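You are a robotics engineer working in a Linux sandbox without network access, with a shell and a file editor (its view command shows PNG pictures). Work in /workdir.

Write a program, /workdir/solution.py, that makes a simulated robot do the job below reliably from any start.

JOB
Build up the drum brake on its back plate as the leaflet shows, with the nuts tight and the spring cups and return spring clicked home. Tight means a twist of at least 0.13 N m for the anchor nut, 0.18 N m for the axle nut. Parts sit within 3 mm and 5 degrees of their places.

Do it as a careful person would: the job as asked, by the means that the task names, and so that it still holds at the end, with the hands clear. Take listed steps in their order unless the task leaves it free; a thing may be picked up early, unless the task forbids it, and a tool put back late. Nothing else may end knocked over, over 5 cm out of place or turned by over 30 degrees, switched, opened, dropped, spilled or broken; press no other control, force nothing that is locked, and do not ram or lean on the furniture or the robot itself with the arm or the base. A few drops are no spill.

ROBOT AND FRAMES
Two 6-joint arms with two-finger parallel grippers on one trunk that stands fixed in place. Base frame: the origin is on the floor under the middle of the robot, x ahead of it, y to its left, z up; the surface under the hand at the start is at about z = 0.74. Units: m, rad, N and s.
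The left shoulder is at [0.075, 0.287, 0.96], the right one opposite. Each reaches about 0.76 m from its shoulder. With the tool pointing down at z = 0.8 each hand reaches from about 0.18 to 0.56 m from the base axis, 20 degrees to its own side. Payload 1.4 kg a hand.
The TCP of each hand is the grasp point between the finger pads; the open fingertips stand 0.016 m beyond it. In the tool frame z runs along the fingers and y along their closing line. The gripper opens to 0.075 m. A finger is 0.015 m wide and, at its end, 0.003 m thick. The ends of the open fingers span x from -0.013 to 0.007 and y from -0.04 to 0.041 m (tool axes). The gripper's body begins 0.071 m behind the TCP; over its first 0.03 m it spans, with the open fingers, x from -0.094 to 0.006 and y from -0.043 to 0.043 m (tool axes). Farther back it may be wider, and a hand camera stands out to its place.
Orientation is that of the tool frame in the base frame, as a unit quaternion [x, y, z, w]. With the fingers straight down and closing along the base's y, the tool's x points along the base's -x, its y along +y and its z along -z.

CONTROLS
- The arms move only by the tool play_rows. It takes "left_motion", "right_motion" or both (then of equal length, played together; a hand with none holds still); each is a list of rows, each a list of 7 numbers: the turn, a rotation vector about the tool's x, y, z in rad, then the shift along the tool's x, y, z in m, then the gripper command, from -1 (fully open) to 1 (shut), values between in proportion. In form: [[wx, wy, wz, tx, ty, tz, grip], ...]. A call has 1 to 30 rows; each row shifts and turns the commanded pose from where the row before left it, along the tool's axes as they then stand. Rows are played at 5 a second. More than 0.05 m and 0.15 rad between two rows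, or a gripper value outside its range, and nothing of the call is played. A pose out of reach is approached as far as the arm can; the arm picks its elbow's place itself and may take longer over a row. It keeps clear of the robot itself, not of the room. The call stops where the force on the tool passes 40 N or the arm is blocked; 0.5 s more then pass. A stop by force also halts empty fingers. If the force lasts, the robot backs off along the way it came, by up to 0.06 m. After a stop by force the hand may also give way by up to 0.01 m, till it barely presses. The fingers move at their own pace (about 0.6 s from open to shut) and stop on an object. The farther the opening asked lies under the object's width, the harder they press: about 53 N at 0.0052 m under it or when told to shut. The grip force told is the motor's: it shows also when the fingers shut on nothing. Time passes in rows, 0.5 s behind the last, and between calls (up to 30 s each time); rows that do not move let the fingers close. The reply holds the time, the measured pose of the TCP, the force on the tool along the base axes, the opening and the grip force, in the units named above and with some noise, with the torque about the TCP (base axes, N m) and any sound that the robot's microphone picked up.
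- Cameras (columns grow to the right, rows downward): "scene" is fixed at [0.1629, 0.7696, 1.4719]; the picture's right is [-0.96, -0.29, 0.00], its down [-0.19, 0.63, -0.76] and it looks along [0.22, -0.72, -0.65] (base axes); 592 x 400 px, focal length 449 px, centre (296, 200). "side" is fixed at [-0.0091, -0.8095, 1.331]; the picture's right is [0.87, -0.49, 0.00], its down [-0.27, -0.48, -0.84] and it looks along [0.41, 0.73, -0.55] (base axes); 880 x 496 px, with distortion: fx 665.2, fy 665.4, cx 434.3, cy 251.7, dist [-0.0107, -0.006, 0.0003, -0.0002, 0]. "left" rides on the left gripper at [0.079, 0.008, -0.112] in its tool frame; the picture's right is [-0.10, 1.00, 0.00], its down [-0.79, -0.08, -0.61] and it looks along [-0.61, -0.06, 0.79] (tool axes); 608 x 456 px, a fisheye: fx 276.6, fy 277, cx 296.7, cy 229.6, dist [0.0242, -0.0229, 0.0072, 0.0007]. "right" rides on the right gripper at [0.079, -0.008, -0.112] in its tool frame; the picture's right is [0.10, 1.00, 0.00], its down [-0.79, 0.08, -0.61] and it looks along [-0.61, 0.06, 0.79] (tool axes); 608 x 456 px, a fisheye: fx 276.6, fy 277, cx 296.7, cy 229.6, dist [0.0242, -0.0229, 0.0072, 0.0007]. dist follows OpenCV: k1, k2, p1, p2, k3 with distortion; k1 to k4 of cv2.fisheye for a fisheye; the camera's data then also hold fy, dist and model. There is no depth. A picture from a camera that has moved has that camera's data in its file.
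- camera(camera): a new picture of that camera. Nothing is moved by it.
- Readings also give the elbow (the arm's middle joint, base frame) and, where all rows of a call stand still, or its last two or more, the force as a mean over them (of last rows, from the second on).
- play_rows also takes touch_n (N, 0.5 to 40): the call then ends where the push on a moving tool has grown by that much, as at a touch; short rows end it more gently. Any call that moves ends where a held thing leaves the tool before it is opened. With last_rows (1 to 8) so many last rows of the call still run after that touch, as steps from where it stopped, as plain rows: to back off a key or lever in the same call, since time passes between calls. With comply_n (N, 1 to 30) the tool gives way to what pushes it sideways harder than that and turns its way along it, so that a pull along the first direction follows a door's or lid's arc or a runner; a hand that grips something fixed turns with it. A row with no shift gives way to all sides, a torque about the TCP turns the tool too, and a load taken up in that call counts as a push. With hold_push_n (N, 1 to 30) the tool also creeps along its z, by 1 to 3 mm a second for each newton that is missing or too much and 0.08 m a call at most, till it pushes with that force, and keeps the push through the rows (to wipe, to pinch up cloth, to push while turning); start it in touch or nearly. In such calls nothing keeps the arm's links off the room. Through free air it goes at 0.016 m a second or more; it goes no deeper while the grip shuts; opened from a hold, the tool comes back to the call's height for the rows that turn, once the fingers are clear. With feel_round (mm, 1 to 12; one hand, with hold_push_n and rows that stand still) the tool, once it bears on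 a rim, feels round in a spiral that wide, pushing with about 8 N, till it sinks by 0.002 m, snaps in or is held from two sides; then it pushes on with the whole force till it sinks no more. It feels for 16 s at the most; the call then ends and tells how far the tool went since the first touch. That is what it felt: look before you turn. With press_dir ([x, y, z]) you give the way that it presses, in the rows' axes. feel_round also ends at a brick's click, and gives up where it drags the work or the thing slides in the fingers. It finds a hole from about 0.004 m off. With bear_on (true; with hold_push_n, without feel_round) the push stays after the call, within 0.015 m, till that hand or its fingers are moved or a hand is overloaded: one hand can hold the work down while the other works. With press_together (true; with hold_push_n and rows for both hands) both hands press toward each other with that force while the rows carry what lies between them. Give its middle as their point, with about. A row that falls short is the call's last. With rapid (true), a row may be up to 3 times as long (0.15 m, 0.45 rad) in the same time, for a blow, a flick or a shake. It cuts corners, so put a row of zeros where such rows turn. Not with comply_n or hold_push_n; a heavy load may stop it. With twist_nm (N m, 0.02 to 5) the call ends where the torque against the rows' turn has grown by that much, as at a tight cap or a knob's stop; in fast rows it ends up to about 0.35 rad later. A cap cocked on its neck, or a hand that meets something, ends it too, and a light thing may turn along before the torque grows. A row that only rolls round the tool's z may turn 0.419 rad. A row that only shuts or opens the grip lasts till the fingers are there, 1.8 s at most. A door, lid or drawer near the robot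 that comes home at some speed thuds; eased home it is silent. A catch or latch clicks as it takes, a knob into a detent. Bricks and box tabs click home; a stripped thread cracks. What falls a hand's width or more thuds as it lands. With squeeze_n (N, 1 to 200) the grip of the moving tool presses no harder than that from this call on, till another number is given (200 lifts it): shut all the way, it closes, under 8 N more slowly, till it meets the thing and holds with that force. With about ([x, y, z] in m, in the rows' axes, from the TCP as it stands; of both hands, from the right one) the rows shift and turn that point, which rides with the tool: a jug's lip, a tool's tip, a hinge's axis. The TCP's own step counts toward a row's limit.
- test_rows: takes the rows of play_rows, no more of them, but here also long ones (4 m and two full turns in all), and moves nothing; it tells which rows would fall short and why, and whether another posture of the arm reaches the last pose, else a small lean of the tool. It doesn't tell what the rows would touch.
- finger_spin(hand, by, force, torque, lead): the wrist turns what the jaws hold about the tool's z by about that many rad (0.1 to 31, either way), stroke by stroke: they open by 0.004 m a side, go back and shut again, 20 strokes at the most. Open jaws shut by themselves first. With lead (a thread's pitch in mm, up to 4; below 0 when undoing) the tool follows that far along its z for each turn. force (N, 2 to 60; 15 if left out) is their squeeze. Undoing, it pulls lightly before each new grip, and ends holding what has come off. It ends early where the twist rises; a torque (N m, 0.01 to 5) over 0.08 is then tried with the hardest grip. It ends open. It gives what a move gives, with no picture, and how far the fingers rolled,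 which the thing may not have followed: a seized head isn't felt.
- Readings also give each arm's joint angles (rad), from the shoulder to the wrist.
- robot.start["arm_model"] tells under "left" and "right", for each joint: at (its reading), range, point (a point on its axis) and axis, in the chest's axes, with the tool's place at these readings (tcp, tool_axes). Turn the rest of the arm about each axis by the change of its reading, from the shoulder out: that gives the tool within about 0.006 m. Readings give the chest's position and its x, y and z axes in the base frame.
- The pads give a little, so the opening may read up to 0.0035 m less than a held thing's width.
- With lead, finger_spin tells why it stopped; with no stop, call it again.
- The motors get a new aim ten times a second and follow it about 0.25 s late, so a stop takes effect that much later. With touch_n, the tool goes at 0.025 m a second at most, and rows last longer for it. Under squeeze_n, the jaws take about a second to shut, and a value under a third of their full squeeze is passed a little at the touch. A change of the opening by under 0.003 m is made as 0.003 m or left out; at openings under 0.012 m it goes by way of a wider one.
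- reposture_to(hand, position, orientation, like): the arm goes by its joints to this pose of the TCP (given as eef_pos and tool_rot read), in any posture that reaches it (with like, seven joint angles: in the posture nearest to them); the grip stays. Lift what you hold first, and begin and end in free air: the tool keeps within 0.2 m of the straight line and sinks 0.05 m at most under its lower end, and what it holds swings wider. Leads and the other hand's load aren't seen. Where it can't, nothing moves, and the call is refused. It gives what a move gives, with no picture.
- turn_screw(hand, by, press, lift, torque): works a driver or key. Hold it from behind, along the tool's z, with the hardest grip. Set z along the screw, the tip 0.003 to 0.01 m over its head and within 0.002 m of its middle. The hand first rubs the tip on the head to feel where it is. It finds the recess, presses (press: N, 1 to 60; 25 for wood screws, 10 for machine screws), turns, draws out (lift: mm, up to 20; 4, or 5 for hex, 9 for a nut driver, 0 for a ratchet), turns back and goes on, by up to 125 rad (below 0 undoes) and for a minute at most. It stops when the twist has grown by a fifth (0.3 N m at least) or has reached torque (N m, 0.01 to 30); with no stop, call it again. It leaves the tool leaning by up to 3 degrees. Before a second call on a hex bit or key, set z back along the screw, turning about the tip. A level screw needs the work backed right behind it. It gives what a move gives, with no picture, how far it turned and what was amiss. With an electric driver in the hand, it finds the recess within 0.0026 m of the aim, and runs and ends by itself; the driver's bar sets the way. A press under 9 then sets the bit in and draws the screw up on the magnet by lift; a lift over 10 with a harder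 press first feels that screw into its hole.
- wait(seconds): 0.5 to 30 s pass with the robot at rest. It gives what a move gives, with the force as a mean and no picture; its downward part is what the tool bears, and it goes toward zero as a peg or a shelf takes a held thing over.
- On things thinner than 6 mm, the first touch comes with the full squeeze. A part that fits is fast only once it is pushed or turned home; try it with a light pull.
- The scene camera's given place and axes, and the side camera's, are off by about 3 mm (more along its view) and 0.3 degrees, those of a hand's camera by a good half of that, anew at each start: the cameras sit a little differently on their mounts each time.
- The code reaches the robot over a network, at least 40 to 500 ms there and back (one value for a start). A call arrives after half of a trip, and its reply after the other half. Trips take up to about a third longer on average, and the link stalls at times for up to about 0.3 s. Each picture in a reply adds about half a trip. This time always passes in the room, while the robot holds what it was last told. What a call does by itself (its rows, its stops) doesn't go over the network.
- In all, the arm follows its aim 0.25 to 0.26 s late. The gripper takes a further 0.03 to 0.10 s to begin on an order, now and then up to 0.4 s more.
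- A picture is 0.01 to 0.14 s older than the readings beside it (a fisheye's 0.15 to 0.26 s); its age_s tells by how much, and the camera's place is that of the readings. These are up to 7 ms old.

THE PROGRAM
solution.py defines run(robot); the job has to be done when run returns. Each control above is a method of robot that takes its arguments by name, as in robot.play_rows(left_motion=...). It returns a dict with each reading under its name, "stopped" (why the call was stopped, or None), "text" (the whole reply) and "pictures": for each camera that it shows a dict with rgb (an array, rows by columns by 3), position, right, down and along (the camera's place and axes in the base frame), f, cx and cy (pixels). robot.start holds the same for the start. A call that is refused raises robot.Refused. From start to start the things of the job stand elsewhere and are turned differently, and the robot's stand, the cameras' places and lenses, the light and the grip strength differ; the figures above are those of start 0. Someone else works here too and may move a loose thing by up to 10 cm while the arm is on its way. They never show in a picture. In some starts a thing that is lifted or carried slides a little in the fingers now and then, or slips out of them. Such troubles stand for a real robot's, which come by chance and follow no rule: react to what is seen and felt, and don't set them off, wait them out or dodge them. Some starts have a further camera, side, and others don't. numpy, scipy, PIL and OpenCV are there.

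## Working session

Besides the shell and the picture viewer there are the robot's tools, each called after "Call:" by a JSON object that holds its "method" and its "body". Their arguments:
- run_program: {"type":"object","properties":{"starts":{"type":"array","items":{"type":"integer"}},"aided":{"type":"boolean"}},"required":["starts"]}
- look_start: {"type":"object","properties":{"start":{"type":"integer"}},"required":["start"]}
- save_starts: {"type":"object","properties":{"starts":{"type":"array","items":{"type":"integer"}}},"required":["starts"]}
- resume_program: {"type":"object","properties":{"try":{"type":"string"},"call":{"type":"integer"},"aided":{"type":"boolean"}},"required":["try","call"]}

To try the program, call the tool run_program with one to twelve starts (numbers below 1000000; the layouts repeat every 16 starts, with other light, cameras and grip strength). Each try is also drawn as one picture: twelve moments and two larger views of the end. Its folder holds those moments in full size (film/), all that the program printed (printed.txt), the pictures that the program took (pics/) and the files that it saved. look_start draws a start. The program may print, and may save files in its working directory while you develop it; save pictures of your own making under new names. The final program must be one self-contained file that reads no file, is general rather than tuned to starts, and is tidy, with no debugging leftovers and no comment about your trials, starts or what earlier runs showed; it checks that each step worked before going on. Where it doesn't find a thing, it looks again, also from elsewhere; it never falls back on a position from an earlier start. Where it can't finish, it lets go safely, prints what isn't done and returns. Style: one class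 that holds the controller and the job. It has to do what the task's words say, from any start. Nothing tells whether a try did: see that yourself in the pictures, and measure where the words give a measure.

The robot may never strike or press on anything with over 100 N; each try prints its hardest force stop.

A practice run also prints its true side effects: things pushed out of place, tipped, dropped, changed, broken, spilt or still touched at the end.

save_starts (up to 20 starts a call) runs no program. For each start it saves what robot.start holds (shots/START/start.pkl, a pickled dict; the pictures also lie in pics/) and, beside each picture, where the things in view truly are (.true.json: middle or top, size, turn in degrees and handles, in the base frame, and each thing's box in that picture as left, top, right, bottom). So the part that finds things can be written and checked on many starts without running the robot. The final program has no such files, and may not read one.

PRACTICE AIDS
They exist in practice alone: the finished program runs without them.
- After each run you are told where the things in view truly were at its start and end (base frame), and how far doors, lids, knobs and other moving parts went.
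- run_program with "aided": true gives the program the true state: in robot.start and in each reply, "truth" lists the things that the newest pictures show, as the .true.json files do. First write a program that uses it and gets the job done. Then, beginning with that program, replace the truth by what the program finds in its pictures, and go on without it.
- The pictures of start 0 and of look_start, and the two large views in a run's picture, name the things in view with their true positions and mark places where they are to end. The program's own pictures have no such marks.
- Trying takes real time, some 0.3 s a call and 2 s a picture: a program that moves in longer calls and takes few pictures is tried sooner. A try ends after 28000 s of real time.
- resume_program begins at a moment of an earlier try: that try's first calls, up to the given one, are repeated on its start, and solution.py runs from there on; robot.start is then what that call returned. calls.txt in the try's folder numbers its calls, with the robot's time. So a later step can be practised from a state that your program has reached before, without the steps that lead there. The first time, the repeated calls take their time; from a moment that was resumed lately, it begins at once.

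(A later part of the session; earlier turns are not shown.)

```bash
cd /workdir; cat src/00_head.py src/05_class.py src/10_geom.py
```

```text
"""Builds up the drum brake on its back plate with two soft arms and their hand cameras."""
from itertools import chain, islice
from types import SimpleNamespace as Record

import cv2
import numpy as np
from scipy.spatial.transform import Rotation

MM = 0.001
DEG = np.pi / 180
HANDS = ("left", "right")
SIDE = {"left": -1, "right": 1}
UP = np.array([0.0, 0.0, 1.0])
DOWN = np.diag([-1.0, 1.0, -1.0])

# The arm: joint limits, the dead band that friction gives each joint, and the signs of the dither that beats it.
JOINT_LOW = np.array([-2.583, -1.535, 0.46, -1.535, 0.035, -2.059])
JOINT_HIGH = np.array([3.019, 2.059, 3.054, 1.535, 3.106, 2.059])
JOINT_MIDDLE = np.array([0.3, 0.7, 1.5, 1.0, 1.57, 0.0])
JOINT_HOME = np.array([0.0, 0.38, 1.58, 1.18, 1.35, 0.0])
PLAY = np.array([0.45, 1.5, 0.9, 0.8, 0.8, 0.8]) * DEG
DITHER = np.array([0.55, 1.7, -1.25, 0.85, 0.85, 0.9]) * DEG
STIFFNESS = np.array([80.0, 80.0, 80.0, 10.0, 10.0, 10.0])
SHOULDER = {name: np.array([0.06, -0.3 * SIDE[name], 0.96]) for name in HANDS}
WRIST_TO_TCP = np.array([0.044, 0.0, 0.1663])
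FULL_OPENING = 0.075
CAMERA_MOUNT = {"left": (0.079, 0.008, -0.1118, -0.4964, -0.5470, 1.6018),
                "right": (0.079, -0.008, -0.1118, -0.5345, -0.4838, 1.4152)}

# A finger in the tool frame, in mm: along z, the span in x and the thickness; and its two outlines as the camera sees them.
FINGER = np.array([[16, -6, 5.5, 3], [10, -10, 6.5, 3.5], [0, -17, 7, 5], [-10, -24, 8, 6.5], [-30, -38, 9, 13],
                   [-45, -52, 10, 20], [-62, -90, 11, 28]])
FINGER_LINES = (((-0.5, -0.3, 16.4), (-7.5, 0, 13.9), (-13.5, -0.5, 4.9), (-33.5, -0.4, -25.1)),
                ((3.5, 4.7, 14.9), (6.5, 5, -0.1), (7.5, 5.6, -10.1), (8, 8.5, -20.1), (8.5, 12.2, -30.1), (9.5, 17.2, -45.1)))

# Hand stances: x, y toward the hand's own side, z, heading toward that side and tilt (degrees).
PARKED = (0.3, 0.4, 0.98, 15, 5)
SURVEY = ((0.3, 0.44, 0.95, 10, 3), (0.3, 0.26, 0.95, -10, 3), (0.3, 0.07, 0.95, -25, 5), (0.43, 0.07, 0.95, -25, 18),
          (0.45, 0.25, 0.95, -20, 14), (0.45, 0.43, 0.95, 15, 16), (0.57, 0.41, 0.95, 5, 33), (0.57, 0.25, 0.95, -10, 32),
          (0.54, 0.08, 0.95, -20, 35))

TABLE_GUESS = 0.74
PLATE_HEIGHT = 0.05
BOARD_HEIGHT = 0.012
WORK_AREA = (0.17, 0.85, -0.65, 0.65)
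MAP_CELL = 0.002
BLOB_FLOOR = 0.15

# Places on the plate, the left shoe and the left board, in mm.
SIDES = (1, -1)
ANCHOR_PIN = (-80, 24)
STEADY_PIN = (0, 88)
ROLLER_PIN = (81.9, 22.3)
SPRING_POST = (45.5, 71.8)
CAM_HOLE = (82, 0)
CAMSHAFT_HOLDER = (60.2, 15.3)
SPRING_BLOCKS = (-138.4, 0, 16)
RING_RISE = 5.4

# Each kind of part: how many, its colour, its order of symmetry about z (0: round), whether either end may be up,
# and the tilts (degrees, about its y) at which it lies still.
KINDS = {name: Record(count=count, colour=colour, order=order, reversible=reversible, rests=rests)
         for name, count, colour, order, reversible, rests in (
             ("anchor bush", 2, "brass", 0, True, (0, 90)),
             ("cam bush", 1, "brass", 0, False, (0, 180, 75)),
             ("left shoe", 1, "grey", 1, False, (0,)),
             ("right shoe", 1, "grey", 1, False, (0,)),
             ("camshaft", 1, "grey", 2, False, (0, 180, 86)),
             ("roller", 2, "grey", 0, True, (0, 90)),
             ("link", 1, "grey", 2, True, (0,)),
             ("anchor nut", 2, "grey", 6, True, (0, 90)),
             ("steady spring", 2, "blue", 0, True, (0, 90)),
             ("cup", 2, "grey", 0, False, (0, 180, 90)),
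             ("return spring", 1, "red", 2, False, (0, 75, 180)),
             ("hub", 1, "grey", 0, False, (0,)),
             ("washer", 1, "grey", 0, True, (0,)),
             ("axle nut", 1, "brass", 6, True, (0, 90)))}
LARGE = ("left shoe", "right shoe", "hub", "return spring", "link", "camshaft")

# Where each kind can be pinched, in mm: the point, a direction, the width, and whether the fingers close along
# that direction or anywhere across it.
X, Y, Z = np.eye(3)
ALONG, ACROSS = True, False
FLATS = [(np.cos(angle), np.sin(angle), 0) for angle in np.arange(0, 180, 60) * DEG]
WALL = [np.array([np.cos(angle), np.sin(angle), 0]) for angle in np.array([84, 90, 96]) * DEG]
PINCHES = {
    "anchor bush": [((0, 0, 10.5), Z, 17, ACROSS), ((0, 0, 9.5), Z, 19, ALONG)],
    "cam bush": [((0, 0, 18), Z, 28, ACROSS), ((0, 0, 5), Z, 18.4, ACROSS), ((0, 0, 10.5), Z, 21, ALONG)],
    "left shoe": [(110.75 * way + 27 * Z, way, 7.5, ALONG) for way in WALL],
    "right shoe": [(-110.75 * way + 27 * Z, way, 7.5, ALONG) for way in WALL],
    "camshaft": [((0, 0, 46), X, 18.6, ALONG), ((0, 0, 44), (0.09, 0.996, 0), 40.8, ALONG), ((0, 0, 15), Z, 13, ACROSS)],
    "roller": [((0, 0, 9), Z, 20.7, ACROSS), ((0, 0, 7), Z, 14, ALONG)],
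    "link": [((0, 0, 3.5), X, 24, ALONG)],
    "anchor nut": [((0, 0, 6), way, 16.8, ALONG) for way in FLATS] + [((0, 0, 4.9), Y, 19.4, ALONG), ((0, 0, 4.9), Z, 9.8, ALONG)],
    "steady spring": [((0, 0, 8), Z, 15.6, ACROSS)],
    "cup": [((0, 0, 5), Z, 18.8, ACROSS), ((0, 0, 4.6), Z, 9.2, ALONG)],
    "return spring": [((0, y, 0), Y, 12.8, ACROSS) for y in (0, 16, -16, 30, -30)],
    "hub": [((0, 0, 41), Z, 46.6, ACROSS)],
    "washer": [((0, 0, 3), Z, 36, ACROSS)],
    "axle nut": [((0, 0, 7.5), way, 24, ALONG) for way in FLATS] + [((0, 0, 6.5), Y, 27.7, ALONG), ((0, 0, 6.5), Z, 13, ALONG)]}
PAD = np.array([0, 0, 10.5 * MM])
TILTS = np.arange(-40, 61, 5) * DEG

EDGE_FLOOR = 2.5
GRAIN_FLOOR = 5.0
EDGE_NOISE = 0.7


class BrakeBuilder:
    """Controller and job: sees the parts, plans the grips and builds up the brake."""

    def __init__(self, robot):
        self.robot = robot
        self.hands = [self.make_hand(name) for name in HANDS]
        self.take_reply(robot.start)
        self.shapes = self.make_shapes()
        self.plate = Record(kind="plate", shape=self.shapes["plate"], pose=self.frame((0.5, 0, TABLE_GUESS + PLATE_HEIGHT)))
        self.plate_guess = self.plate.pose[:3, 3].copy()
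        self.boards, self.loose, self.mounted, self.sightings = [], [], [], []

    # ------------------------------------------------------------------ frames and shapes

    @staticmethod
    def frame(position=(0, 0, 0), turn=(0, 0, 0)):
        """A 4 x 4 pose from a position and a rotation vector or matrix."""
        pose = np.eye(4)
        turn = np.array(turn, float)
        pose[:3, :3] = turn if turn.ndim == 2 else cv2.Rodrigues(turn)[0]
        pose[:3, 3] = position
        return pose

    @staticmethod
    def inverse(pose):
        back = np.eye(4)
        back[:3, :3] = pose[:3, :3].T
        back[:3, 3] = -pose[:3, 3] @ pose[:3, :3]
        return back

    @staticmethod
    def carry(pose, points):
        return np.asarray(points) @ pose[:3, :3].T + pose[:3, 3]

    @staticmethod
    def twist(pose):
        """Shift and rotation vector of a pose, as six numbers."""
        return np.r_[pose[:3, 3], Rotation.from_matrix(pose[:3, :3]).as_rotvec()]

    @staticmethod
    def arc(radius, start=0.0, end=360.0, at=(0, 0)):
        """Points of an arc; lengths in mm, angles in degrees."""
        count = int(np.clip(abs(end - start) * DEG * radius / 1.2, abs(end - start) / 15, abs(end - start) / 1.5))
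        angles = np.linspace(start, end, count + 1, endpoint=abs(end - start) < 360) * DEG
        return np.c_[np.cos(angles), np.sin(angles)] * radius + at

    @staticmethod
    def prism(outline, low, high, *holes):
        """An upright prism (given in mm) with its outlines and a table of signed distances."""
        size = np.ptp(outline, axis=0).max() * MM
        loops = []
        for loop in (outline, *holes):
            loop = np.array(loop, float) * MM
            ahead = np.roll(loop, -1, axis=0)
            pieces = np.ceil(np.linalg.norm(ahead - loop, axis=1) / max(1.5 * MM, size / 70)).astype(int)
            loop = np.vstack([np.linspace(a, b, n, endpoint=False) for a, b, n in zip(loop, ahead, pieces)])
            area = cv2.contourArea(loop.astype(np.float32), True)
            loops.append(loop if (area > 0) == (not loops) else loop[::-1])
        cell = max(0.15 * MM, size / 450)
        margin = min(size, 20 * MM)
        corner = loops[0].min(0) - margin
        columns, rows = ((loops[0].max(0) + margin - corner) / cell).astype(int) + 1
        inside = np.zeros((rows, columns), np.uint8)
        cv2.fillPoly(inside, [np.round((loop - corner) / cell * 16).astype(np.int32) for loop in loops], 1, shift=4)
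        table = (cv2.distanceTransform(1 - inside, cv2.DIST_L2, 5)
                 - np.maximum(cv2.distanceTransform(inside, cv2.DIST_L2, 5) - 1, 0)) * cell
        middle = (loops[0].min(0) + loops[0].max(0)) / 2
        return Record(loops=loops, low=low * MM, high=high * MM, cell=cell, corner=corner, table=table.astype(np.float16),
                      middle=middle, radius=np.linalg.norm(loops[0] - middle, axis=1).max())

    def tube(self, outer, low, high, bore=0.0, at=(0, 0)):
        return self.prism(self.arc(outer / 2, at=at), low, high, *([self.arc(bore / 2, at=at)] if bore else []))

    @staticmethod
    def shape(*prisms):
        """A rigid shape of prisms, with all their outline segments in flat arrays."""
        starts, ends, spans, follows = [], [], [], []
        for prism in prisms:
            for loop in prism.loops:
                follows.append(np.roll(np.arange(len(loop)), -1) + sum(map(len, starts)))
                starts.append(loop)
                ends.append(np.roll(loop, -1, axis=0))
                spans.append(np.tile([prism.low, prism.high], (len(loop), 1)))
        starts, ends, spans = np.vstack(starts), np.vstack(ends), np.vstack(spans)
        along = (ends - starts) / np.linalg.norm(ends - starts, axis=1, keepdims=True)
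        balls = np.vstack([np.c_[ends, spans[:, level], np.zeros(len(ends))] for level in (0, 1)])
        low, high = balls[:, :3].min(0), balls[:, :3].max(0)
        return Record(prisms=prisms, middles=(starts + ends) / 2, ends=ends, along=along, spans=spans, balls=balls,
                      follows=np.concatenate(follows), low=low, high=high, centre=(low + high) / 2)

    @staticmethod
    def rods(*lines):
        """A shape of round rods, each given in mm as its radius and the points that it runs through."""
        balls, directions = [], []
        for radius, line in lines:
            for a, b in zip(np.array(line[:-1]) * MM, np.array(line[1:]) * MM):
                length = np.linalg.norm(b - a)
                count = int(np.ceil(length / (1.5 * MM)))
                balls.append(np.c_[a + np.outer((np.arange(count) + 0.5) / count, b - a), np.full(count, radius * MM)])
                directions.append(np.tile((b - a) / length, (count, 1)))
        balls = np.vstack(balls)
        low, high = (balls[:, :3] - balls[:, 3:]).min(0), (balls[:, :3] + balls[:, 3:]).max(0)
        return Record(prisms=(), balls=balls, directions=np.vstack(directions), low=low, high=high, centre=(low + high) / 2)

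    @staticmethod
    def outline_distance(prism, points):
        """Signed distance of points from a prism's outline, seen along its axis."""
        cells = (points[..., :2] - prism.corner) / prism.cell
        kept = np.clip(cells, 0, np.array(prism.table.shape[::-1]) - 1)
        index = (kept + 0.5).astype(int)
        near = prism.table[index[..., 1], index[..., 0]].astype(float)
        beyond = np.hypot(*np.moveaxis(cells - kept, -1, 0)) * prism.cell
        far = np.hypot(*np.moveaxis(points[..., :2] - prism.middle, -1, 0)) - prism.radius
        return np.where(beyond > 0, np.maximum(np.hypot(near, beyond), far), near)

    def distance(self, bodies, points, limit=0.03):
        """Signed distance of each point from the nearest of the bodies, up to a limit."""
        flat = points.reshape(-1, 3)
        nearest = np.full(len(flat), limit)
        for body in bodies:
            local = self.carry(self.inverse(body.pose), flat)
            close = np.flatnonzero(np.all((local > body.shape.low - limit) & (local < body.shape.high + limit), axis=1))
            if len(close):
                local = local[close]
                for ball in () if body.shape.prisms else body.shape.balls[::2]:
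                    nearest[close] = np.minimum(nearest[close], np.linalg.norm(local - ball[:3], axis=1) - ball[3])
                for prism in body.shape.prisms:
                    across = self.outline_distance(prism, local)
                    along = np.maximum(prism.low - local[:, 2], local[:, 2] - prism.high)
                    gap = np.hypot(np.maximum(across, 0), np.maximum(along, 0)) + np.minimum(np.maximum(across, along), 0)
                    nearest[close] = np.minimum(nearest[close], gap)
        return nearest.reshape(points.shape[:-1])

    def hidden(self, bodies, points, eye):
        """Which points the bodies hide from the eye."""
        covered = np.zeros(len(points), bool)
        steps = np.array([0.04, 0.2, 0.35, 0.5, 0.65, 0.8, 0.96])
        for body in bodies:
            back = self.inverse(body.pose)
            local = self.carry(back, points)
            ray = self.carry(back, eye) - local + 1e-9
            flat = (ray[:, :2] ** 2).sum(1)
            for prism in body.shape.prisms:
                offset = prism.middle - local[:, :2]
                mid = (offset * ray[:, :2]).sum(1) / flat
                half = np.sqrt(np.maximum(mid ** 2 - ((offset ** 2).sum(1) - prism.radius ** 2) / flat, 0))
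                levels = (np.array([[prism.low + 0.1 * MM], [prism.high - 0.1 * MM]]) - local[:, 2]) / ray[:, 2]
                enter = np.maximum(np.maximum(levels.min(0), mid - half), 0)
                leave = np.minimum(np.minimum(levels.max(0), mid + half), 1)
                hit = np.flatnonzero((leave > enter) & ~covered)
                if len(hit):
                    share = enter[hit, None] + (leave - enter)[hit, None] * steps
                    samples = local[hit, None] + ray[hit, None] * share[..., None]
                    covered[hit] = self.outline_distance(prism, samples).min(1) < -0.1 * MM - prism.cell
        return covered

    def contour(self, body, eye):
        """A body's edges and silhouettes that face the eye: points, directions and ways to the nearer twin edge."""
        shape, turn = body.shape, body.pose[:3, :3].T
        local = self.carry(self.inverse(body.pose), eye)
        if not shape.prisms:
            aside = np.cross(shape.directions, local - shape.balls[:, :3])
            aside *= shape.balls[:, 3:] / np.linalg.norm(aside, axis=1, keepdims=True)
            points = np.vstack([shape.balls[:, :3] + aside, shape.balls[:, :3] - aside])
            return self.carry(body.pose, points), np.tile(shape.directions @ turn, (2, 1)), np.zeros_like(points)
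        sight = local[:2] - shape.middles
        facing = sight[:, 0] * shape.along[:, 1] > sight[:, 1] * shape.along[:, 0]
        points, directions, twins = [], [], []
        for level, exposed in ((0, local[2] < shape.spans[:, 0]), (1, local[2] > shape.spans[:, 1])):
            seen = np.flatnonzero(facing | exposed)
            twins.append(np.outer((shape.spans[seen, 1 - level] - shape.spans[seen, level]) * ~exposed[seen], UP))
            points.append(np.c_[shape.middles[seen], shape.spans[seen, level]])
            directions.append(np.c_[shape.along[seen], np.zeros(len(seen))])
        for index in np.flatnonzero(facing != facing[shape.follows]):
            low, high = shape.spans[index]
            count = max(1, int((high - low) / (1.5 * MM)))
            heights = low + (np.arange(count) + 0.5) * (high - low) / count
            points.append(np.c_[np.tile(shape.ends[index], (count, 1)), heights])
            directions.append(np.tile(UP, (count, 1)))
            twins.append(np.zeros((count, 3)))
        return self.carry(body.pose, np.vstack(points)), np.vstack(directions) @ turn, np.vstack(twins) @ turn
```

```bash
cd /workdir; cat src/15_shapes.py src/20_vision.py
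```

```text
    @staticmethod
    def box(x0, x1, y0, y1):
        return np.array([(x0, y0), (x1, y0), (x1, y1), (x0, y1)], float)

    def nut_shape(self, flats, height, bore):
        corners = np.arange(30, 360, 60) * DEG
        return self.shape(self.prism(np.c_[np.cos(corners), np.sin(corners)] * flats / 3 ** 0.5, 0, height, self.arc(bore / 2)))

    def shoe_shape(self, side):
        """A shoe about the plate's middle: web, rim, lining, roller pin and spring post."""
        arc, prism, mirror = self.arc, self.prism, np.array([1, side])
        eye, hole, nose, post = np.array([ANCHOR_PIN, STEADY_PIN, ROLLER_PIN, SPRING_POST])
        web = np.vstack([arc(72, 33, 148), arc(16.6, -10, -180, eye), arc(107, 148, 32), arc(11, 0, -132, nose)])
        rim = np.vstack([arc(110, 32, 148), arc(107, 148, 32)])
        lining = np.vstack([arc(114.5, 37.6, 142.4), arc(110, 142.4, 37.6)])
        return self.shape(prism(web * mirror, 15, 19, arc(9.25, at=eye) * mirror, arc(4.3, at=hole) * mirror),
                          prism(rim * mirror, 0, 34), prism(lining * mirror, 0, 34),
                          self.tube(7.8, 19, 31.5, at=nose * mirror), self.tube(4.6, 19, 28.5, at=post * mirror))

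    def return_spring_shape(self):
        """The coil along y, and the wires and rings that run on from its top."""
        reach, ring = SPRING_POST[1], np.c_[self.arc(5.4, 0, 359), np.full(len(self.arc(5.4, 0, 359)), RING_RISE)]
        wires = [[(0, 41 * side, RING_RISE), (0, (reach - 5.4) * side, RING_RISE)] for side in SIDES]
        rings = [ring + [0, reach * side, 0] for side in SIDES]
        return self.rods((6.4, [(0, -40, 0), (0, 40, 0)]), *[(1.05, line) for line in wires + rings])

    def make_shapes(self):
        """The things of the job, in mm, each as it stands when mounted."""
        tube, prism, shape, arc, box = self.tube, self.prism, self.shape, self.arc, self.box
        anchors, steadies = ([np.multiply(pin, (1, side)) for side in SIDES] for pin in (ANCHOR_PIN, STEADY_PIN))
        head = np.array([(9.3, -21), (9.3, 7.9), (5.7, 16), (-1, 20.4)])
        slab = prism(box(-165, 165, -120, 120), -12, 0)
        return {
            "plate": shape(prism(arc(122), -4, 0, arc(10, at=CAM_HOLE)), tube(60, 0, 4.2), tube(33.3, 4.2, 26),
                           tube(20, 26, 74), tube(16, 74, 96), *[tube(10, 0, 20, at=pin) for pin in anchors],
                           *[tube(9.5, 20, 36, at=pin) for pin in anchors], *[tube(6, 0, 40, at=pin) for pin in steadies]),
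            "stand": shape(prism(box(-95, 95, -95, 95), -50, -4)),
            "leaflet": shape(*[prism(box(210 + 0.55 * z, 370, -215, 215), z - 50, z - 20) for z in range(0, 280, 30)]),
            "left board": shape(slab, tube(30.7, 0, 16, 15.3, CAMSHAFT_HOLDER), tube(36, 0, 7, 21, (-83.2, 88.5)),
                                *[prism(box(-150.4, -126.4, y - 10, y + 10), 0, 16) for y in (-72.5, 72.5)],
                                *[prism(box(-97, -66, y - 3, y + 3), 0, 8) for y in (-55, -75)]),
            "right board": shape(slab, *[prism(box(-125, -94, y - 2, y + 2), 0, 8) for y in (52, 76)]),
            "anchor bush": shape(tube(17, 0, 19, 11.4)),
            "cam bush": shape(tube(18.4, 0, 12.7, 14.7), tube(28, 12.7, 21, 14.7)),
            "left shoe": self.shoe_shape(1),
            "right shoe": self.shoe_shape(-1),
            "camshaft": shape(tube(13, 0, 24.4), tube(17.2, 24.4, 36), prism(np.vstack([head, -head]), 36, 50)),
            "roller": shape(tube(20.7, 0, 14, 9.7)),
            "link": shape(prism(np.vstack([arc(12, 0, 180, (0, 24)), arc(12, 180, 360, (0, -24))]), 0, 5,
                                arc(5.8, at=(0, 24)), arc(5.8, at=(0, -24)))),
            "anchor nut": self.nut_shape(16.8, 9.8, 11.2),
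            "steady spring": shape(tube(15.6, 0, 13.6, 12)),
            "cup": shape(tube(18.8, 0, 9.2, 14.8), tube(17.5, -0.3, 3.2, 7)),
            "return spring": self.return_spring_shape(),
            "hub": shape(tube(46.6, 0, 20), tube(96, 20, 29), tube(46.6, 29, 52, 38), tube(38, 29, 52, 25.2), tube(25.2, 0, 52, 21.6)),
            "washer": shape(tube(36, 0, 4.2, 18.1)),
            "axle nut": self.nut_shape(24, 13, 17.2),
        }

    # ------------------------------------------------------------------ pictures

    @staticmethod
    def lens_project(lens, points):
        """Pixels of points that are given in a camera's frame."""
        x, y, z = np.moveaxis(points, -1, 0)
        k = lens.dist
        if lens.fisheye:
            r = np.hypot(x, y) + 1e-12
            angle = np.arctan2(r, z)
            s = np.minimum(angle * angle, 2.5)
            gain = angle * (1 + s * (k[0] + s * (k[1] + s * (k[2] + s * k[3])))) / r
            u, v = x * gain, y * gain
        else:
            a, b = x / np.maximum(z, 1e-3), y / np.maximum(z, 1e-3)
            s = np.minimum(a * a + b * b, 1.0)
            gain = 1 + s * (k[0] + s * (k[1] + s * k[4]))
            u = a * gain + 2 * k[2] * a * b + k[3] * (s + 2 * a * a)
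            v = b * gain + k[2] * (s + 2 * b * b) + 2 * k[3] * a * b
        return np.stack([lens.fx * u + lens.cx, lens.fy * v + lens.cy], -1)

    def project(self, view, points):
        return self.lens_project(view.lens, self.carry(self.inverse(view.pose), points))

    @staticmethod
    def sight_lines(view, pixels):
        """The directions in which a hand's camera sees pixels."""
        lens, k = view.lens, view.lens.dist
        flat = (pixels - [lens.cx, lens.cy]) / [lens.fx, lens.fy]
        angle = bent = np.linalg.norm(flat, axis=-1, keepdims=True) + 1e-9
        for _ in range(3):
            angle = bent / np.polyval([k[3], k[2], k[1], k[0], 1], angle ** 2)
        return np.concatenate([flat / bent * np.sin(angle), np.cos(angle)], -1) @ view.pose[:3, :3].T

    def make_view(self, picture):
        """A picture with its lens, its given pose and its fields of edge strength and direction."""
        lens = Record(fx=picture["f"], fy=picture.get("fy", picture["f"]), cx=picture["cx"], cy=picture["cy"],
                      dist=np.r_[picture.get("dist", []), np.zeros(5)], fisheye=picture.get("model") == "fisheye")
        left, _, right = np.linalg.svd(np.array([picture["right"], picture["down"], picture["along"]], float).T)
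        rgb = np.ascontiguousarray(picture["rgb"][..., :3], np.uint8)
        free = np.zeros(rgb.shape[:2], np.uint8)
        free[3:-3, 3:-3] = 1
        if lens.fisheye:
            rows, columns = np.indices(free.shape)
            free[np.hypot((columns - lens.cx) / lens.fx, (rows - lens.cy) / lens.fy) > 1.06] = 0
        return Record(rgb=rgb, lens=lens, pose=self.frame(picture["position"], left @ right), free=free, fields=None)

    @staticmethod
    def edge_fields(view):
        """Per pixel: colour structure tensor and slope of the light; edge direction (angle doubled) times clarity."""
        if view.fields is None:
            rgb = view.rgb.astype(np.float32)
            light, tone = (cv2.GaussianBlur(image, (0, 0), 0.6) for image in ((rgb / 255) ** 2.2, np.sqrt(rgb + 12) * 20))
            slope = np.sqrt((cv2.Scharr(light, -1, 1, 0) ** 2 + cv2.Scharr(light, -1, 0, 1) ** 2).sum(2))
            gx, gy = cv2.Scharr(tone, -1, 1, 0) / 32, cv2.Scharr(tone, -1, 0, 1) / 32
            xx, yy, xy = (gx * gx).mean(2), (gy * gy).mean(2), (gx * gy).mean(2)
            tensor = np.dstack([xx + yy, xx - yy, 2 * xy, slope])
            crest = (slope / (cv2.dilate(slope, np.ones((3, 3))) + 1e-6)) ** 2
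            crest *= np.clip(5 * (1 - cv2.GaussianBlur(slope, (0, 0), 2.5) / (slope + 1e-6)), 0, 1)
            clarity = crest * view.free / (tensor[..., 0] + GRAIN_FLOOR ** 2)
            view.fields = Record(tensor=tensor, direction=tensor[..., 1:3] * clarity[..., None])
        return view.fields

    @staticmethod
    def sample(image, pixels, mode=cv2.INTER_LINEAR):
        flat = pixels.reshape(-1, 2).astype(np.float32)
        padded = np.zeros((len(flat) // 512 + 1, 512, 2), np.float32)
        padded.reshape(-1, 2)[:len(flat)] = flat
        values = cv2.remap(image, padded, None, mode).reshape(-1, *image.shape[2:])
        return values[:len(flat)].reshape(pixels.shape[:-1] + image.shape[2:])

    def visible_edges(self, view, bodies, others=()):
        """The edge points of the bodies that the view should show, with their pixels and normals."""
        eye = view.pose[:3, 3]
        contours = [self.contour(body, eye) for body in bodies]
        points, directions, twins = (np.concatenate(column) for column in zip(*contours))
        pixels = self.project(view, points)
        keep = np.flatnonzero(self.sample(view.free, pixels, cv2.INTER_NEAREST))
        keep = keep[~self.hidden([*bodies, *others], points[keep], eye)]
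        along = self.project(view, points[keep] + directions[keep] * 0.1 * MM) - pixels[keep]
        length = np.linalg.norm(along, axis=1) + 1e-9
        normals = np.c_[along[:, 1], -along[:, 0]] / length[:, None]
        apart = np.abs(((self.project(view, points[keep] + twins[keep]) - pixels[keep]) * normals).sum(1))
        distinct = np.where(twins[keep].any(1), np.clip((apart - 2) / 4, 0, 0.7), 1)
        return Record(points=points[keep], pixels=pixels[keep], normals=normals, weights=np.minimum(length * 6, 1) * distinct)

    def edge_support(self, view, edges, shifts=((0, 0),), blur=0.0):
        """How well the picture bears out each edge point (-1 to 1), for each shift in pixels."""
        field = self.edge_fields(view).direction
        if blur:
            field = cv2.GaussianBlur(field, (0, 0), blur)
        values = self.sample(field, edges.pixels + np.asarray(shifts, float)[:, None])
        nx, ny = edges.normals.T
        return values[..., 0] * (nx * nx - ny * ny) + values[..., 1] * 2 * nx * ny

    def edge_offsets(self, view, edges, reach):
        """For each edge point the way along its normal to the likeliest edge in the picture, and its worth."""
        steps = np.arange(-np.ceil(2 * reach + 1), np.ceil(2 * reach + 1) + 0.1, 0.5)
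        pixels = edges.pixels[:, None] + edges.normals[:, None] * steps[:, None]
        tensor = self.sample(self.edge_fields(view).tensor, pixels, cv2.INTER_CUBIC)
        nx, ny = edges.normals.T[..., None]
        aligned = tensor[..., 1] * (nx * nx - ny * ny) + tensor[..., 2] * 2 * nx * ny
        before, here, after = tensor[:, :-2, 3], tensor[:, 1:-1, 3], tensor[:, 2:, 3]
        worth = (np.maximum(aligned, 0) / (np.abs(tensor[..., 0]) + EDGE_FLOOR ** 2))[:, 1:-1] ** 2
        worth *= (here >= before) & (here > after) & (self.sample(view.free, pixels[:, 1:-1], cv2.INTER_NEAREST) > 0)
        best = np.argmax(worth * np.abs(tensor[:, 1:-1, 0]) ** 0.15 * np.exp(-0.5 * (steps[1:-1] / reach) ** 2), axis=1)
        pick = np.arange(len(best)), best
        bend = np.minimum(before[pick] - 2 * here[pick] + after[pick], -1e-9)
        fine = np.clip(0.25 * (before[pick] - after[pick]) / bend, -0.25, 0.25)
        return steps[1:-1][best] + fine, worth[pick] * edges.weights

    def edge_slopes(self, view, edges, pivot):
        """How each edge point moves along its normal as the bodies shift and turn in the pivot's axes."""
        gradient = np.stack([((self.project(view, edges.points + axis * 1e-5) - edges.pixels) * edges.normals).sum(1)
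                             for axis in pivot[:3, :3].T], 1) / 1e-5
        return np.c_[gradient, np.cross(self.carry(self.inverse(pivot), edges.points), gradient)]

    def fit(self, bodies, views, pivot, spread, reaches=(3, 2, 1.2, 0.8), others=(), start=np.zeros(6)):
        """The rigid move of the bodies, about the pivot and within its spread, that best fits the views.

        Its score is the mean support of the edges, averaged with that in the direction where it is poorest."""
        prior = np.diag(1 / np.maximum(spread, 1e-6) ** 2)
        state, back = np.array(start, float), self.inverse(pivot)
        for reach in (*reaches, None):
            moved_pivot = pivot @ self.frame(state[:3], state[3:])
            move = moved_pivot @ back
            moved = [Record(shape=body.shape, pose=move @ body.pose) for body in bodies]
            edges = [self.visible_edges(view, moved, others) for view in views]
            axes = self.frame(moved_pivot[:3, 3], pivot[:3, :3])
            slopes = np.vstack([self.edge_slopes(*pair, axes) for pair in zip(views, edges)])
            if reach is None:
                break
            offsets, worth = np.hstack([self.edge_offsets(*pair, reach) for pair in zip(views, edges)])
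            step = np.zeros(6)
            for scale in (reach, reach * 0.6, reach * 0.45):
                weights = worth / (1 + ((offsets - slopes @ step) / scale) ** 2) ** 2 / EDGE_NOISE ** 2
                information = slopes.T @ (slopes * weights[:, None])
                step = np.linalg.solve(information + prior, slopes.T @ (weights * offsets) - prior @ state)
            state = state + step
        support = np.concatenate([self.edge_support(*pair)[0] for pair in zip(views, edges)])
        weights = np.concatenate([edge.weights for edge in edges])
        bearings = np.arctan2(slopes[:, 1], slopes[:, 0]) - np.arange(0, np.pi, np.pi / 6)[:, None]
        facing = weights * np.cos(bearings) ** 4
        score = (support @ weights / (weights.sum() + 8) + (facing @ support / (facing.sum(1) + 3)).min()) / 2
        return Record(move=move, state=state, information=information, amount=weights.sum(), score=score)

    def best_shifts(self, view, edges, span, count=1):
        """The shifts in pixels, within a span, at which the edges match the picture best."""
        step = max(1.0, span / 14)
        line = np.arange(-span, span + 0.1, step)
        shifts = np.stack(np.meshgrid(line, line), -1)
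        scores = (self.edge_support(view, edges, shifts.reshape(-1, 2), 0.7 * step) @ edges.weights).reshape(len(line), -1)
        peaks = np.argwhere(scores >= cv2.dilate(scores, np.ones((3, 3))))
        peaks = sorted(map(tuple, peaks), key=lambda peak: -scores[peak])[:count]
        return [(scores[peak], shifts[peak]) for peak in peaks]
```

```bash
cd /workdir; cat src/30_arm.py src/40_calib.py
```

```text
    # ------------------------------------------------------------------ the arms

    @staticmethod
    def spin(axis, angles):
        """Rotation matrices about one coordinate axis."""
        i, j = (axis + 1) % 3, (axis + 2) % 3
        turn = np.zeros(np.shape(angles) + (3, 3))
        turn[..., axis, axis] = 1
        turn[..., i, i] = turn[..., j, j] = np.cos(angles)
        turn[..., j, i] = np.sin(angles)
        turn[..., i, j] = -np.sin(angles)
        return turn

    @staticmethod
    def frames(positions, turns):
        poses = np.zeros(np.broadcast_shapes(np.shape(positions)[:-1], turns.shape[:-2]) + (4, 4))
        poses[..., :3, :3], poses[..., :3, 3], poses[..., 3, 3] = turns, positions, 1
        return poses

    def tool_turn(self, heading, tilt):
        """The tool's axes with the fingers leaning from straight down toward a heading, and closing level."""
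        return self.spin(2, heading) @ self.spin(1, -np.asarray(tilt)) @ DOWN

    @staticmethod
    def heading(pose):
        return np.arctan2(-pose[..., 0, 1], pose[..., 1, 1])

    @staticmethod
    def tilt(pose):
        return np.arctan2(-pose[..., 2, 0], -pose[..., 2, 2])

    def linkage(self, hand, joints):
        """The tool's pose, the elbow and the two wrist points for joint angles."""
        q = np.moveaxis(joints, -1, 0)
        yaw = self.spin(2, hand.side * q[0])
        forearm = yaw @ self.spin(1, q[1] + q[2] - np.pi / 2)
        wrist = yaw @ self.spin(1, q[1] + q[2] + q[3] - np.pi)
        elbow = hand.shoulder + yaw @ [0.02, 0, 0] + yaw @ self.spin(1, q[1]) @ [0, 0, 0.264]
        pitch_point = elbow + forearm @ [0.245, 0, 0.06]
        roll_point = pitch_point + wrist @ [0, 0, -0.074]
        turn = wrist @ self.spin(0, hand.side * (np.pi / 2 - q[4])) @ self.spin(2, -hand.side * q[5]) @ DOWN
        return self.frames(roll_point + turn @ WRIST_TO_TCP, turn), elbow, pitch_point, roll_point

    def forward(self, hand, joints):
        return self.linkage(hand, joints)[0]

    def solve(self, hand, poses):
        """Joint angles for tool poses; a pose out of reach gives a stretched arm, which is past a limit."""
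        wrist = poses[..., :3, 3] - poses[..., :3, :3] @ WRIST_TO_TCP - hand.shoulder
        yaw = np.arctan2(wrist[..., 1], wrist[..., 0])
        rest = self.spin(2, -yaw) @ poses[..., :3, :3] @ DOWN
        pitch = np.arctan2(rest[..., 0, 2], rest[..., 2, 2])
        lean = -np.arcsin(np.clip(rest[..., 1, 2], -1, 1))
        roll = np.arctan2(rest[..., 1, 0], rest[..., 1, 1])
        out = np.hypot(wrist[..., 0], wrist[..., 1]) - 0.02 + 0.074 * np.sin(pitch)
        up = wrist[..., 2] + 0.074 * np.cos(pitch)
        upper, fore = 0.264, np.hypot(0.245, 0.06)
        bend = np.arccos(np.clip((out ** 2 + up ** 2 - upper ** 2 - fore ** 2) / (2 * upper * fore), -1, 1))
        lift = np.arctan2(out, up) - np.arctan2(fore * np.sin(bend), upper + fore * np.cos(bend))
        elbow = bend + np.arctan2(0.06, 0.245)
        return np.stack([hand.side * yaw, lift, elbow, pitch - lift - elbow + np.pi, np.pi / 2 - hand.side * lean,
                         -hand.side * roll], -1)

    def strain_for(self, hand, joints, point, force):
        """How far the joints' commands must lead for a point of the tool to push with a force."""
        slopes = (self.forward(hand, joints + np.eye(6) * 1e-5) - self.forward(hand, joints))[:, :3] @ np.r_[point, 1] / 1e-5
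        return slopes @ force / STIFFNESS

    @staticmethod
    def slack(joints):
        """How far, in rad, joint angles stay inside their limits."""
        return np.minimum(joints - JOINT_LOW, JOINT_HIGH - joints).min(-1)

    @staticmethod
    def joint_error(model, joints, lag=0.0):
        """True minus read joint angles: offset, a share that grows with the angle, and backlash."""
        return model[:6] + model[6:12] * (joints - JOINT_MIDDLE) + model[12:18] * lag

    def set_model(self, hand, model):
        """Takes over an arm's joint errors. The readings are trued at a home posture, as if the shoulder were shifted."""
        error = self.forward(hand, JOINT_HOME + model[:6]) - self.forward(hand, JOINT_HOME)
        hand.model, hand.shoulder = model, SHOULDER[hand.name] - error[:3, 3] + model[18:]

    def true_joints(self, hand):
        return hand.joints + self.joint_error(hand.model, hand.joints, hand.lag) + hand.local

    def tool_pose(self, hand):
        return self.forward(hand, self.true_joints(hand))

    def aim_for(self, hand, joints):
        """The readings at which the arm truly has these joint angles."""
        return joints - self.joint_error(hand.model, joints - hand.model[:6]) - hand.local

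    def make_hand(self, name):
        mount = self.frame(CAMERA_MOUNT[name][:3], CAMERA_MOUNT[name][3:])
        side = -8 * SIDE[name]
        balls = [(x, y, -77, 14) for x in np.linspace(-81, -8, 5) for y in (-30, -10, 10, 30)]
        balls += [(1, y, z, 4.5) for y in np.linspace(-39, 39, 9) for z in (-68, -86)]
        balls += [(x, y, -68, 4.5) for x in np.linspace(-90, -9, 9) for y in (-39, 39)]
        balls += [(-44, 0, z, 32) for z in (-105, -128, -150, -175)] + [(x, side, -124, 4.5) for x in np.linspace(-10, 70, 11)]
        balls += [(87, side, -122, 14)] + [(87 + x, side + y, z - 122, 6) for x, z in ((11, -2), (2, 11)) for y in (-8, 8)]
        return Record(name=name, side=SIDE[name], shoulder=SHOULDER[name], balls=np.array(balls) * MM, given_mount=mount,
                      mount=mount, model=np.zeros(21), local=np.zeros(6), joints=None, command=None, lag=np.zeros(6),
                      opening=FULL_OPENING, width=FULL_OPENING, held=None, grip=None, grasp=None, hold=0.0)

    def take_reply(self, reply, lost=()):
        """Keeps the readings of a reply; the hands in lost no longer know their commanded pose."""
        self.reply = reply
        for hand in self.hands:
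            position = reply[hand.name + "_eef_pos"] + hand.shoulder - SHOULDER[hand.name]
            pose = self.frame(position, Rotation.from_quat(reply[hand.name + "_tool_rot"]).as_matrix())
            hand.joints, hand.width = self.solve(hand, pose), reply[hand.name + "_grip_width"]
            if hand.command is None or any(hand is other for other in lost):
                hand.command = hand.joints
            hand.lag = np.clip((hand.command - hand.joints) / PLAY, -1, 1)

    def play(self, *tracks, **options):
        """Plays (hand, commanded joint angles per row) tracks together; tells whether they ran to their end."""
        tracks = [(hand, self.within_row_limits(hand, path)) for hand, path in tracks]
        count = max(len(path) for _, path in tracks)
        for first in range(0, count, 30):
            motions = {}
            for hand, path in tracks:
                path = np.array([hand.command] + [path[min(i, len(path) - 1)] for i in range(first, min(first + 30, count))])
                poses = self.forward(hand, path)
                steps = [self.twist(self.inverse(a) @ b) for a, b in zip(poses, poses[1:])]
                grip = 1 - 2 * hand.opening / FULL_OPENING
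                motions[hand.name + "_motion"] = [np.r_[step[3:], step[:3], grip].round(7).tolist() for step in steps]
                hand.command = path[-1]
            reply = self.robot.play_rows(**motions, **options)
            self.take_reply(reply, [hand for hand, _ in tracks] if reply["stopped"] else ())
            if reply["stopped"]:
                self.note("stopped", reply["stopped"])  #dev
                return False
        return True

    def spaced(self, hand, corners, pace=1.0):
        """Rows along straight joint moves through the corners, at a share of the top pace."""
        dense = np.vstack([corners[:1]] + [np.linspace(a, b, 21)[1:] for a, b in zip(corners, corners[1:])])
        poses = self.forward(hand, dense)
        shifts = np.linalg.norm(np.diff(poses[:, :3, 3], axis=0), axis=1) / 0.042
        turns = np.linalg.norm(np.diff(poses[:, :3, :3], axis=0), axis=(1, 2)) / np.sqrt(2) / 0.125
        bends = np.abs(np.diff(dense, axis=0)).max(1) / 0.16
        way = np.r_[0, np.cumsum(np.maximum.reduce([shifts, turns, bends]) / pace + 1e-9)]
        marks = np.linspace(0, way[-1], int(np.ceil(way[-1])) + 1)[1:]
        return np.stack([np.interp(marks, way, column) for column in dense.T], 1)

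    @staticmethod
    def shaken(rows, first, last):
        """The rows with a dither on top, whose size (in dead bands) goes from first to last, and a plain row to end."""
        beats = np.arange(len(rows)) // 2
        size = np.linspace(first, last, beats[-1] + 1)[beats] * (-1.0) ** beats
        return np.vstack([rows + size[:, None] * DITHER, rows[-1:]])

    def settle(self, hand, pose, tolerance=2.5 * MM, lead=None):
        """Goes to a pose in free air and shakes the friction out of the joints, again if it rests too far off."""
        goal = self.aim_for(hand, self.solve(hand, pose))
        lead = self.spaced(hand, [hand.command, goal], 0.5) if lead is None else lead
        for size in (1.45, 1.35, 1.35, 1.6):
            if not self.play((hand, np.vstack([lead, self.shaken(np.tile(goal, (14, 1)), size, 0.65)]))):
                return
            hand.command = goal + 0.6 * (hand.joints - goal)
            hand.lag, lead = (hand.command - hand.joints) / PLAY, goal[None]
            miss = self.carry(self.tool_pose(hand), PAD) - self.carry(pose, PAD)
            self.note("settle", hand.name, (hand.joints - goal) / DEG, miss / MM)  #dev
            if np.linalg.norm(miss * [1, 1, 0.7]) < tolerance:
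                return

    def set_opening(self, hand, opening, **options):
        hand.opening = float(np.clip(opening, 0, FULL_OPENING))
        self.play((hand, [hand.command]), **options)

    def finger_balls(self, opening):
        """Balls (x, y, z, radius) in the tool frame that fill the fingers."""
        balls = []
        for z in (14.5, 11.5, 8, 4, -1, -7, -14, -23, -34, -46, -57):
            low, high, thick = (np.interp(-z, -FINGER[:, 0], FINGER[:, k]) for k in (1, 2, 3))
            for x in np.linspace(low + thick / 2, min(high, 6) - thick / 2, int((high - low) / (thick * 0.7 + 1)) + 1):
                balls += [(x, side * (opening / MM + thick) / 2, z, thick / 2) for side in (1, -1)]
        return np.array(balls) * MM

    def look(self, hand):
        """A picture from a hand's camera, with the pose that the arm's model gives it and the gripper masked out."""
        view = self.make_view(self.robot.camera(camera=hand.name)["pictures"][hand.name])
        view.hand, view.joints, view.lag, view.width = hand, hand.joints, hand.lag, hand.width
        view.pose = self.tool_pose(hand) @ hand.mount
        view.lit = view.free.copy()
        self.mask_gripper(view)
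        self.keep(view)  #dev
        return view

    def mask_gripper(self, view):
        back = self.inverse(view.hand.mount)
        corners = np.array([[(x, y, z) for x in (low, high) for y in (-0.5, thick)] for z, low, high, thick in FINGER]) * MM
        pieces = [(corners[k:k + 2].reshape(-1, 3) + [0, view.width / 2, 0]) * [1, side, 1]
                  for k in range(len(FINGER) - 1) for side in (1, -1)]
        grid = np.meshgrid(np.linspace(-0.095, 0.012, 5), np.linspace(-0.05, 0.05, 7), (-0.06, -0.2))
        mask = np.zeros_like(view.lit)
        for piece in (*pieces, np.stack(grid, -1).reshape(-1, 3)):
            pixels = self.lens_project(view.lens, self.carry(back, piece))
            cv2.fillPoly(mask, [cv2.convexHull(np.round(pixels).astype(np.int32))], 1)
        view.free, view.fields = view.lit & (1 - cv2.dilate(mask, np.ones((5, 5)))), None

    # ------------------------------------------------------------------ calibration

    def calibrate_mount(self, hand, views):
        """Finds where the camera sits from the outlines of the open fingers."""
        lines = [(np.array(line) + [0, FULL_OPENING / 2 / MM, 0]) * [1, side, 1] for line in FINGER_LINES for side in (1, -1)]
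        fingers = Record(shape=self.rods(*[(0, line) for line in lines]), pose=np.eye(4))
        bare = [Record(rgb=view.rgb, lens=view.lens, pose=hand.given_mount, free=view.lit, fields=None) for view in views]
        found = self.fit([fingers], bare, np.eye(4), np.r_[np.full(3, 2 * MM), np.zeros(3)], (5, 3, 2, 1.2, 1))
        self.note("mount", hand.name, found.state[:3] / MM, found.score)  #dev
        if found.score > 0.2:
            hand.mount = self.inverse(found.move) @ hand.given_mount

    def search_plane(self, view, shape, pose, offsets, span):
        """Moves a shape over a level plane, by each offset and then a span of pixels; gives the best fit."""
        trials = []
        for offset in offsets:
            body = Record(shape=shape, pose=self.frame((*offset[:2], 0)) @ pose @ self.frame(turn=(0, 0, offset[2])))
            edges = self.visible_edges(view, [body])
            if len(edges.points) > 20:
                score, shift = self.best_shifts(view, edges, span)[0]
                axes = self.frame(body.pose[:3, 3])
                body.pose[:2, 3] += np.linalg.lstsq(self.edge_slopes(view, edges, axes)[:, :2], edges.normals @ shift)[0]
                trials.append((score, body))
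        fits = []
        for _, body in sorted(trials, key=lambda trial: -trial[0])[:4]:
            found = self.fit([body], [view], self.frame(body.pose[:3, 3]), np.array([0.01, 0.01, 0.001, 0, 0, 0.02]), (4, 3, 2, 1.2))
            fits.append((found.score * found.amount, found.move @ body.pose))
        return max(fits, key=lambda entry: entry[0], default=(0, pose))

    def find_plate(self):
        """Places the back plate roughly from the fixed camera."""
        view = self.make_view(self.robot.camera(camera="scene")["pictures"]["scene"])
        offsets = [(x, y, 0) for x in np.arange(0.3, 0.76, 0.05) for y in np.arange(-0.25, 0.26, 0.05)]
        score, self.plate.pose = self.search_plane(view, self.plate.shape, self.frame((0, 0, TABLE_GUESS + PLATE_HEIGHT)), offsets, 16)
        self.plate.pose[:3, :3] = np.eye(3)
        self.plate_guess = self.plate.pose[:3, 3].copy()
        self.note("plate", score, self.plate_guess)  #dev

    def sight_plate(self, view, span=0, others=(), boards=()):
        """Fits a view's pose to the plate and what is mounted on it; a good fit is kept for the arm's model."""
        bodies = [self.plate, *self.mounted, *boards]
        edges = self.visible_edges(view, bodies, others)
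        if edges.weights.sum() < 120:
            return None
        pose, starts = view.pose, [np.zeros(6)]
        if span:
            peaks = []
            for roll in np.arange(-(span // 15), span // 15 + 1) * 2.5 * DEG:
                view.pose = pose @ self.frame(turn=(0, 0, -roll))
                for score, shift in self.best_shifts(view, self.visible_edges(view, bodies, others), span, 3):
                    peaks.append((score, np.r_[0, 0, 0, -shift[1] / view.lens.fy, shift[0] / view.lens.fx, roll]))
            view.pose, starts = pose, [start for _, start in sorted(peaks, key=lambda peak: -peak[0])[:1 + span // 8]]
        spread = np.repeat([2 * MM + span * 0.15 * MM, (0.4 + span * 0.08) * DEG], 3)
        reaches = (6, 4, 3, 2, 1.2, 0.8) if span else (2.5, 1.5, 1, 0.8)
        found = max((self.fit(bodies, [view], pose, spread, reaches, others, start) for start in starts), key=lambda fit: fit.score)
        self.note("sight", view.hand.name, found.score, found.amount, found.state[:3] / MM, found.state[3:] / DEG)  #dev
        if found.score < 0.2:
            return None
        scatter = np.linalg.inv(found.information + np.eye(6)) + np.diag(np.repeat([0.4 * MM, 0.08 * DEG], 3) ** 2)
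        return Record(hand=view.hand, joints=view.joints, lag=view.lag, information=found.information, score=found.score,
                      camera=self.inverse(self.plate.pose) @ self.inverse(found.move) @ pose,
                      whiten=np.linalg.cholesky(np.linalg.inv(scatter)).T)

    def calibrate_arms(self, sightings, free_plate):
        """Fits both arms' joint errors, and if asked the plate's place, to sightings of the plate."""
        arm_mean = np.r_[np.r_[np.zeros(6), 0, 0.8, -0.5, 0, 0, 0, np.full(6, -0.17)] * DEG, -2 * MM, 0, 0]
        arm_spread = np.r_[np.r_[0.7, 0.5, 1.2, 5, 3, 4, 0.2, 0.5, 0.5, 0.4, 0.4, 0.2, np.full(6, 0.08)] * DEG, np.full(3, 2 * MM)]
        now = np.r_[self.plate.pose[:3, 3], self.twist(self.plate.pose)[5]]
        mean = np.r_[arm_mean, arm_mean, np.r_[self.plate_guess, 0] if free_plate else now]
        spread = np.r_[arm_spread, arm_spread, np.array([0.008, 0.008, 0.003, 0.05]) * (1 if free_plate else 1e-4)]

        def misfits(scaled):
            values, rows = mean + scaled * spread, []
            self.plate.pose = self.frame(values[-4:-1], (0, 0, values[-1]))
            for hand, model in zip(self.hands, values[:-4].reshape(2, -1)):
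                self.set_model(hand, model)
                own = [sighting for sighting in sightings if sighting.hand is hand]
                if own:
                    joints, lag = np.array([s.joints for s in own]), np.array([s.lag for s in own])
                    cameras = self.forward(hand, joints + self.joint_error(model, joints, lag)) @ hand.mount
                    gaps = np.linalg.inv(self.plate.pose @ np.array([s.camera for s in own])) @ cameras
                    gaps = np.c_[gaps[:, :3, 3], Rotation.from_matrix(gaps[:, :3, :3]).as_rotvec()]
                    rows.append(np.einsum("nij,nj->ni", np.array([s.whiten for s in own]), gaps))
            return np.vstack(rows).ravel()

        scaled = (np.r_[self.hands[0].model, self.hands[1].model, now] - mean) / spread
        misfit = misfits(scaled)
        for _ in range(3):
            slopes = np.array([misfits(scaled + step) - misfit for step in np.eye(len(scaled)) * 1e-4]).T / 1e-4
            weights = np.ones(len(misfit))
            for _ in range(6):
                step = -np.linalg.solve(slopes.T @ (slopes * weights[:, None]) + np.eye(len(scaled)),
                                        slopes.T @ (weights * misfit) + scaled)
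                weights = np.repeat(1 / (1 + ((misfit + slopes @ step).reshape(-1, 6) ** 2).sum(1) / 20), 6)
            scaled = scaled + step
            misfit = misfits(scaled)
        self.chi = np.median(20 / weights - 20)  #dev
        self.note("calibrated", len(sightings), self.chi, self.twist(self.plate.pose)[[0, 1, 2, 5]], *[hand.model[:6] / DEG for hand in self.hands])  #dev

    def repose(self, view):
        """Gives an earlier view the pose that the arm's present model gives it."""
        hand = view.hand
        view.pose = self.forward(hand, view.joints + self.joint_error(hand.model, view.joints, view.lag)) @ hand.mount

    def calibrate(self, views):
        """Calibrates both arms from views, the one with most of the plate in it first."""
        for view in views:
            self.repose(view)
        views = sorted(views, key=lambda view: -self.visible_edges(view, [self.plate]).weights.sum())
        for spans in ((60, 30, 20, 12), (8,)):
            sightings = []
            for view in views:
                self.repose(view)
                known = sum(sighting.hand is view.hand for sighting in sightings)
                sighting = self.sight_plate(view, spans[min(known, len(spans) - 1)])
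                view.fields = None
                if sighting:
                    sightings.append(sighting)
                    if len(spans) > 1:
                        self.calibrate_arms(sightings, True)
            if sightings:
                self.calibrate_arms(sightings, True)
        self.sightings = sightings
        for view in views:
            self.repose(view)
```

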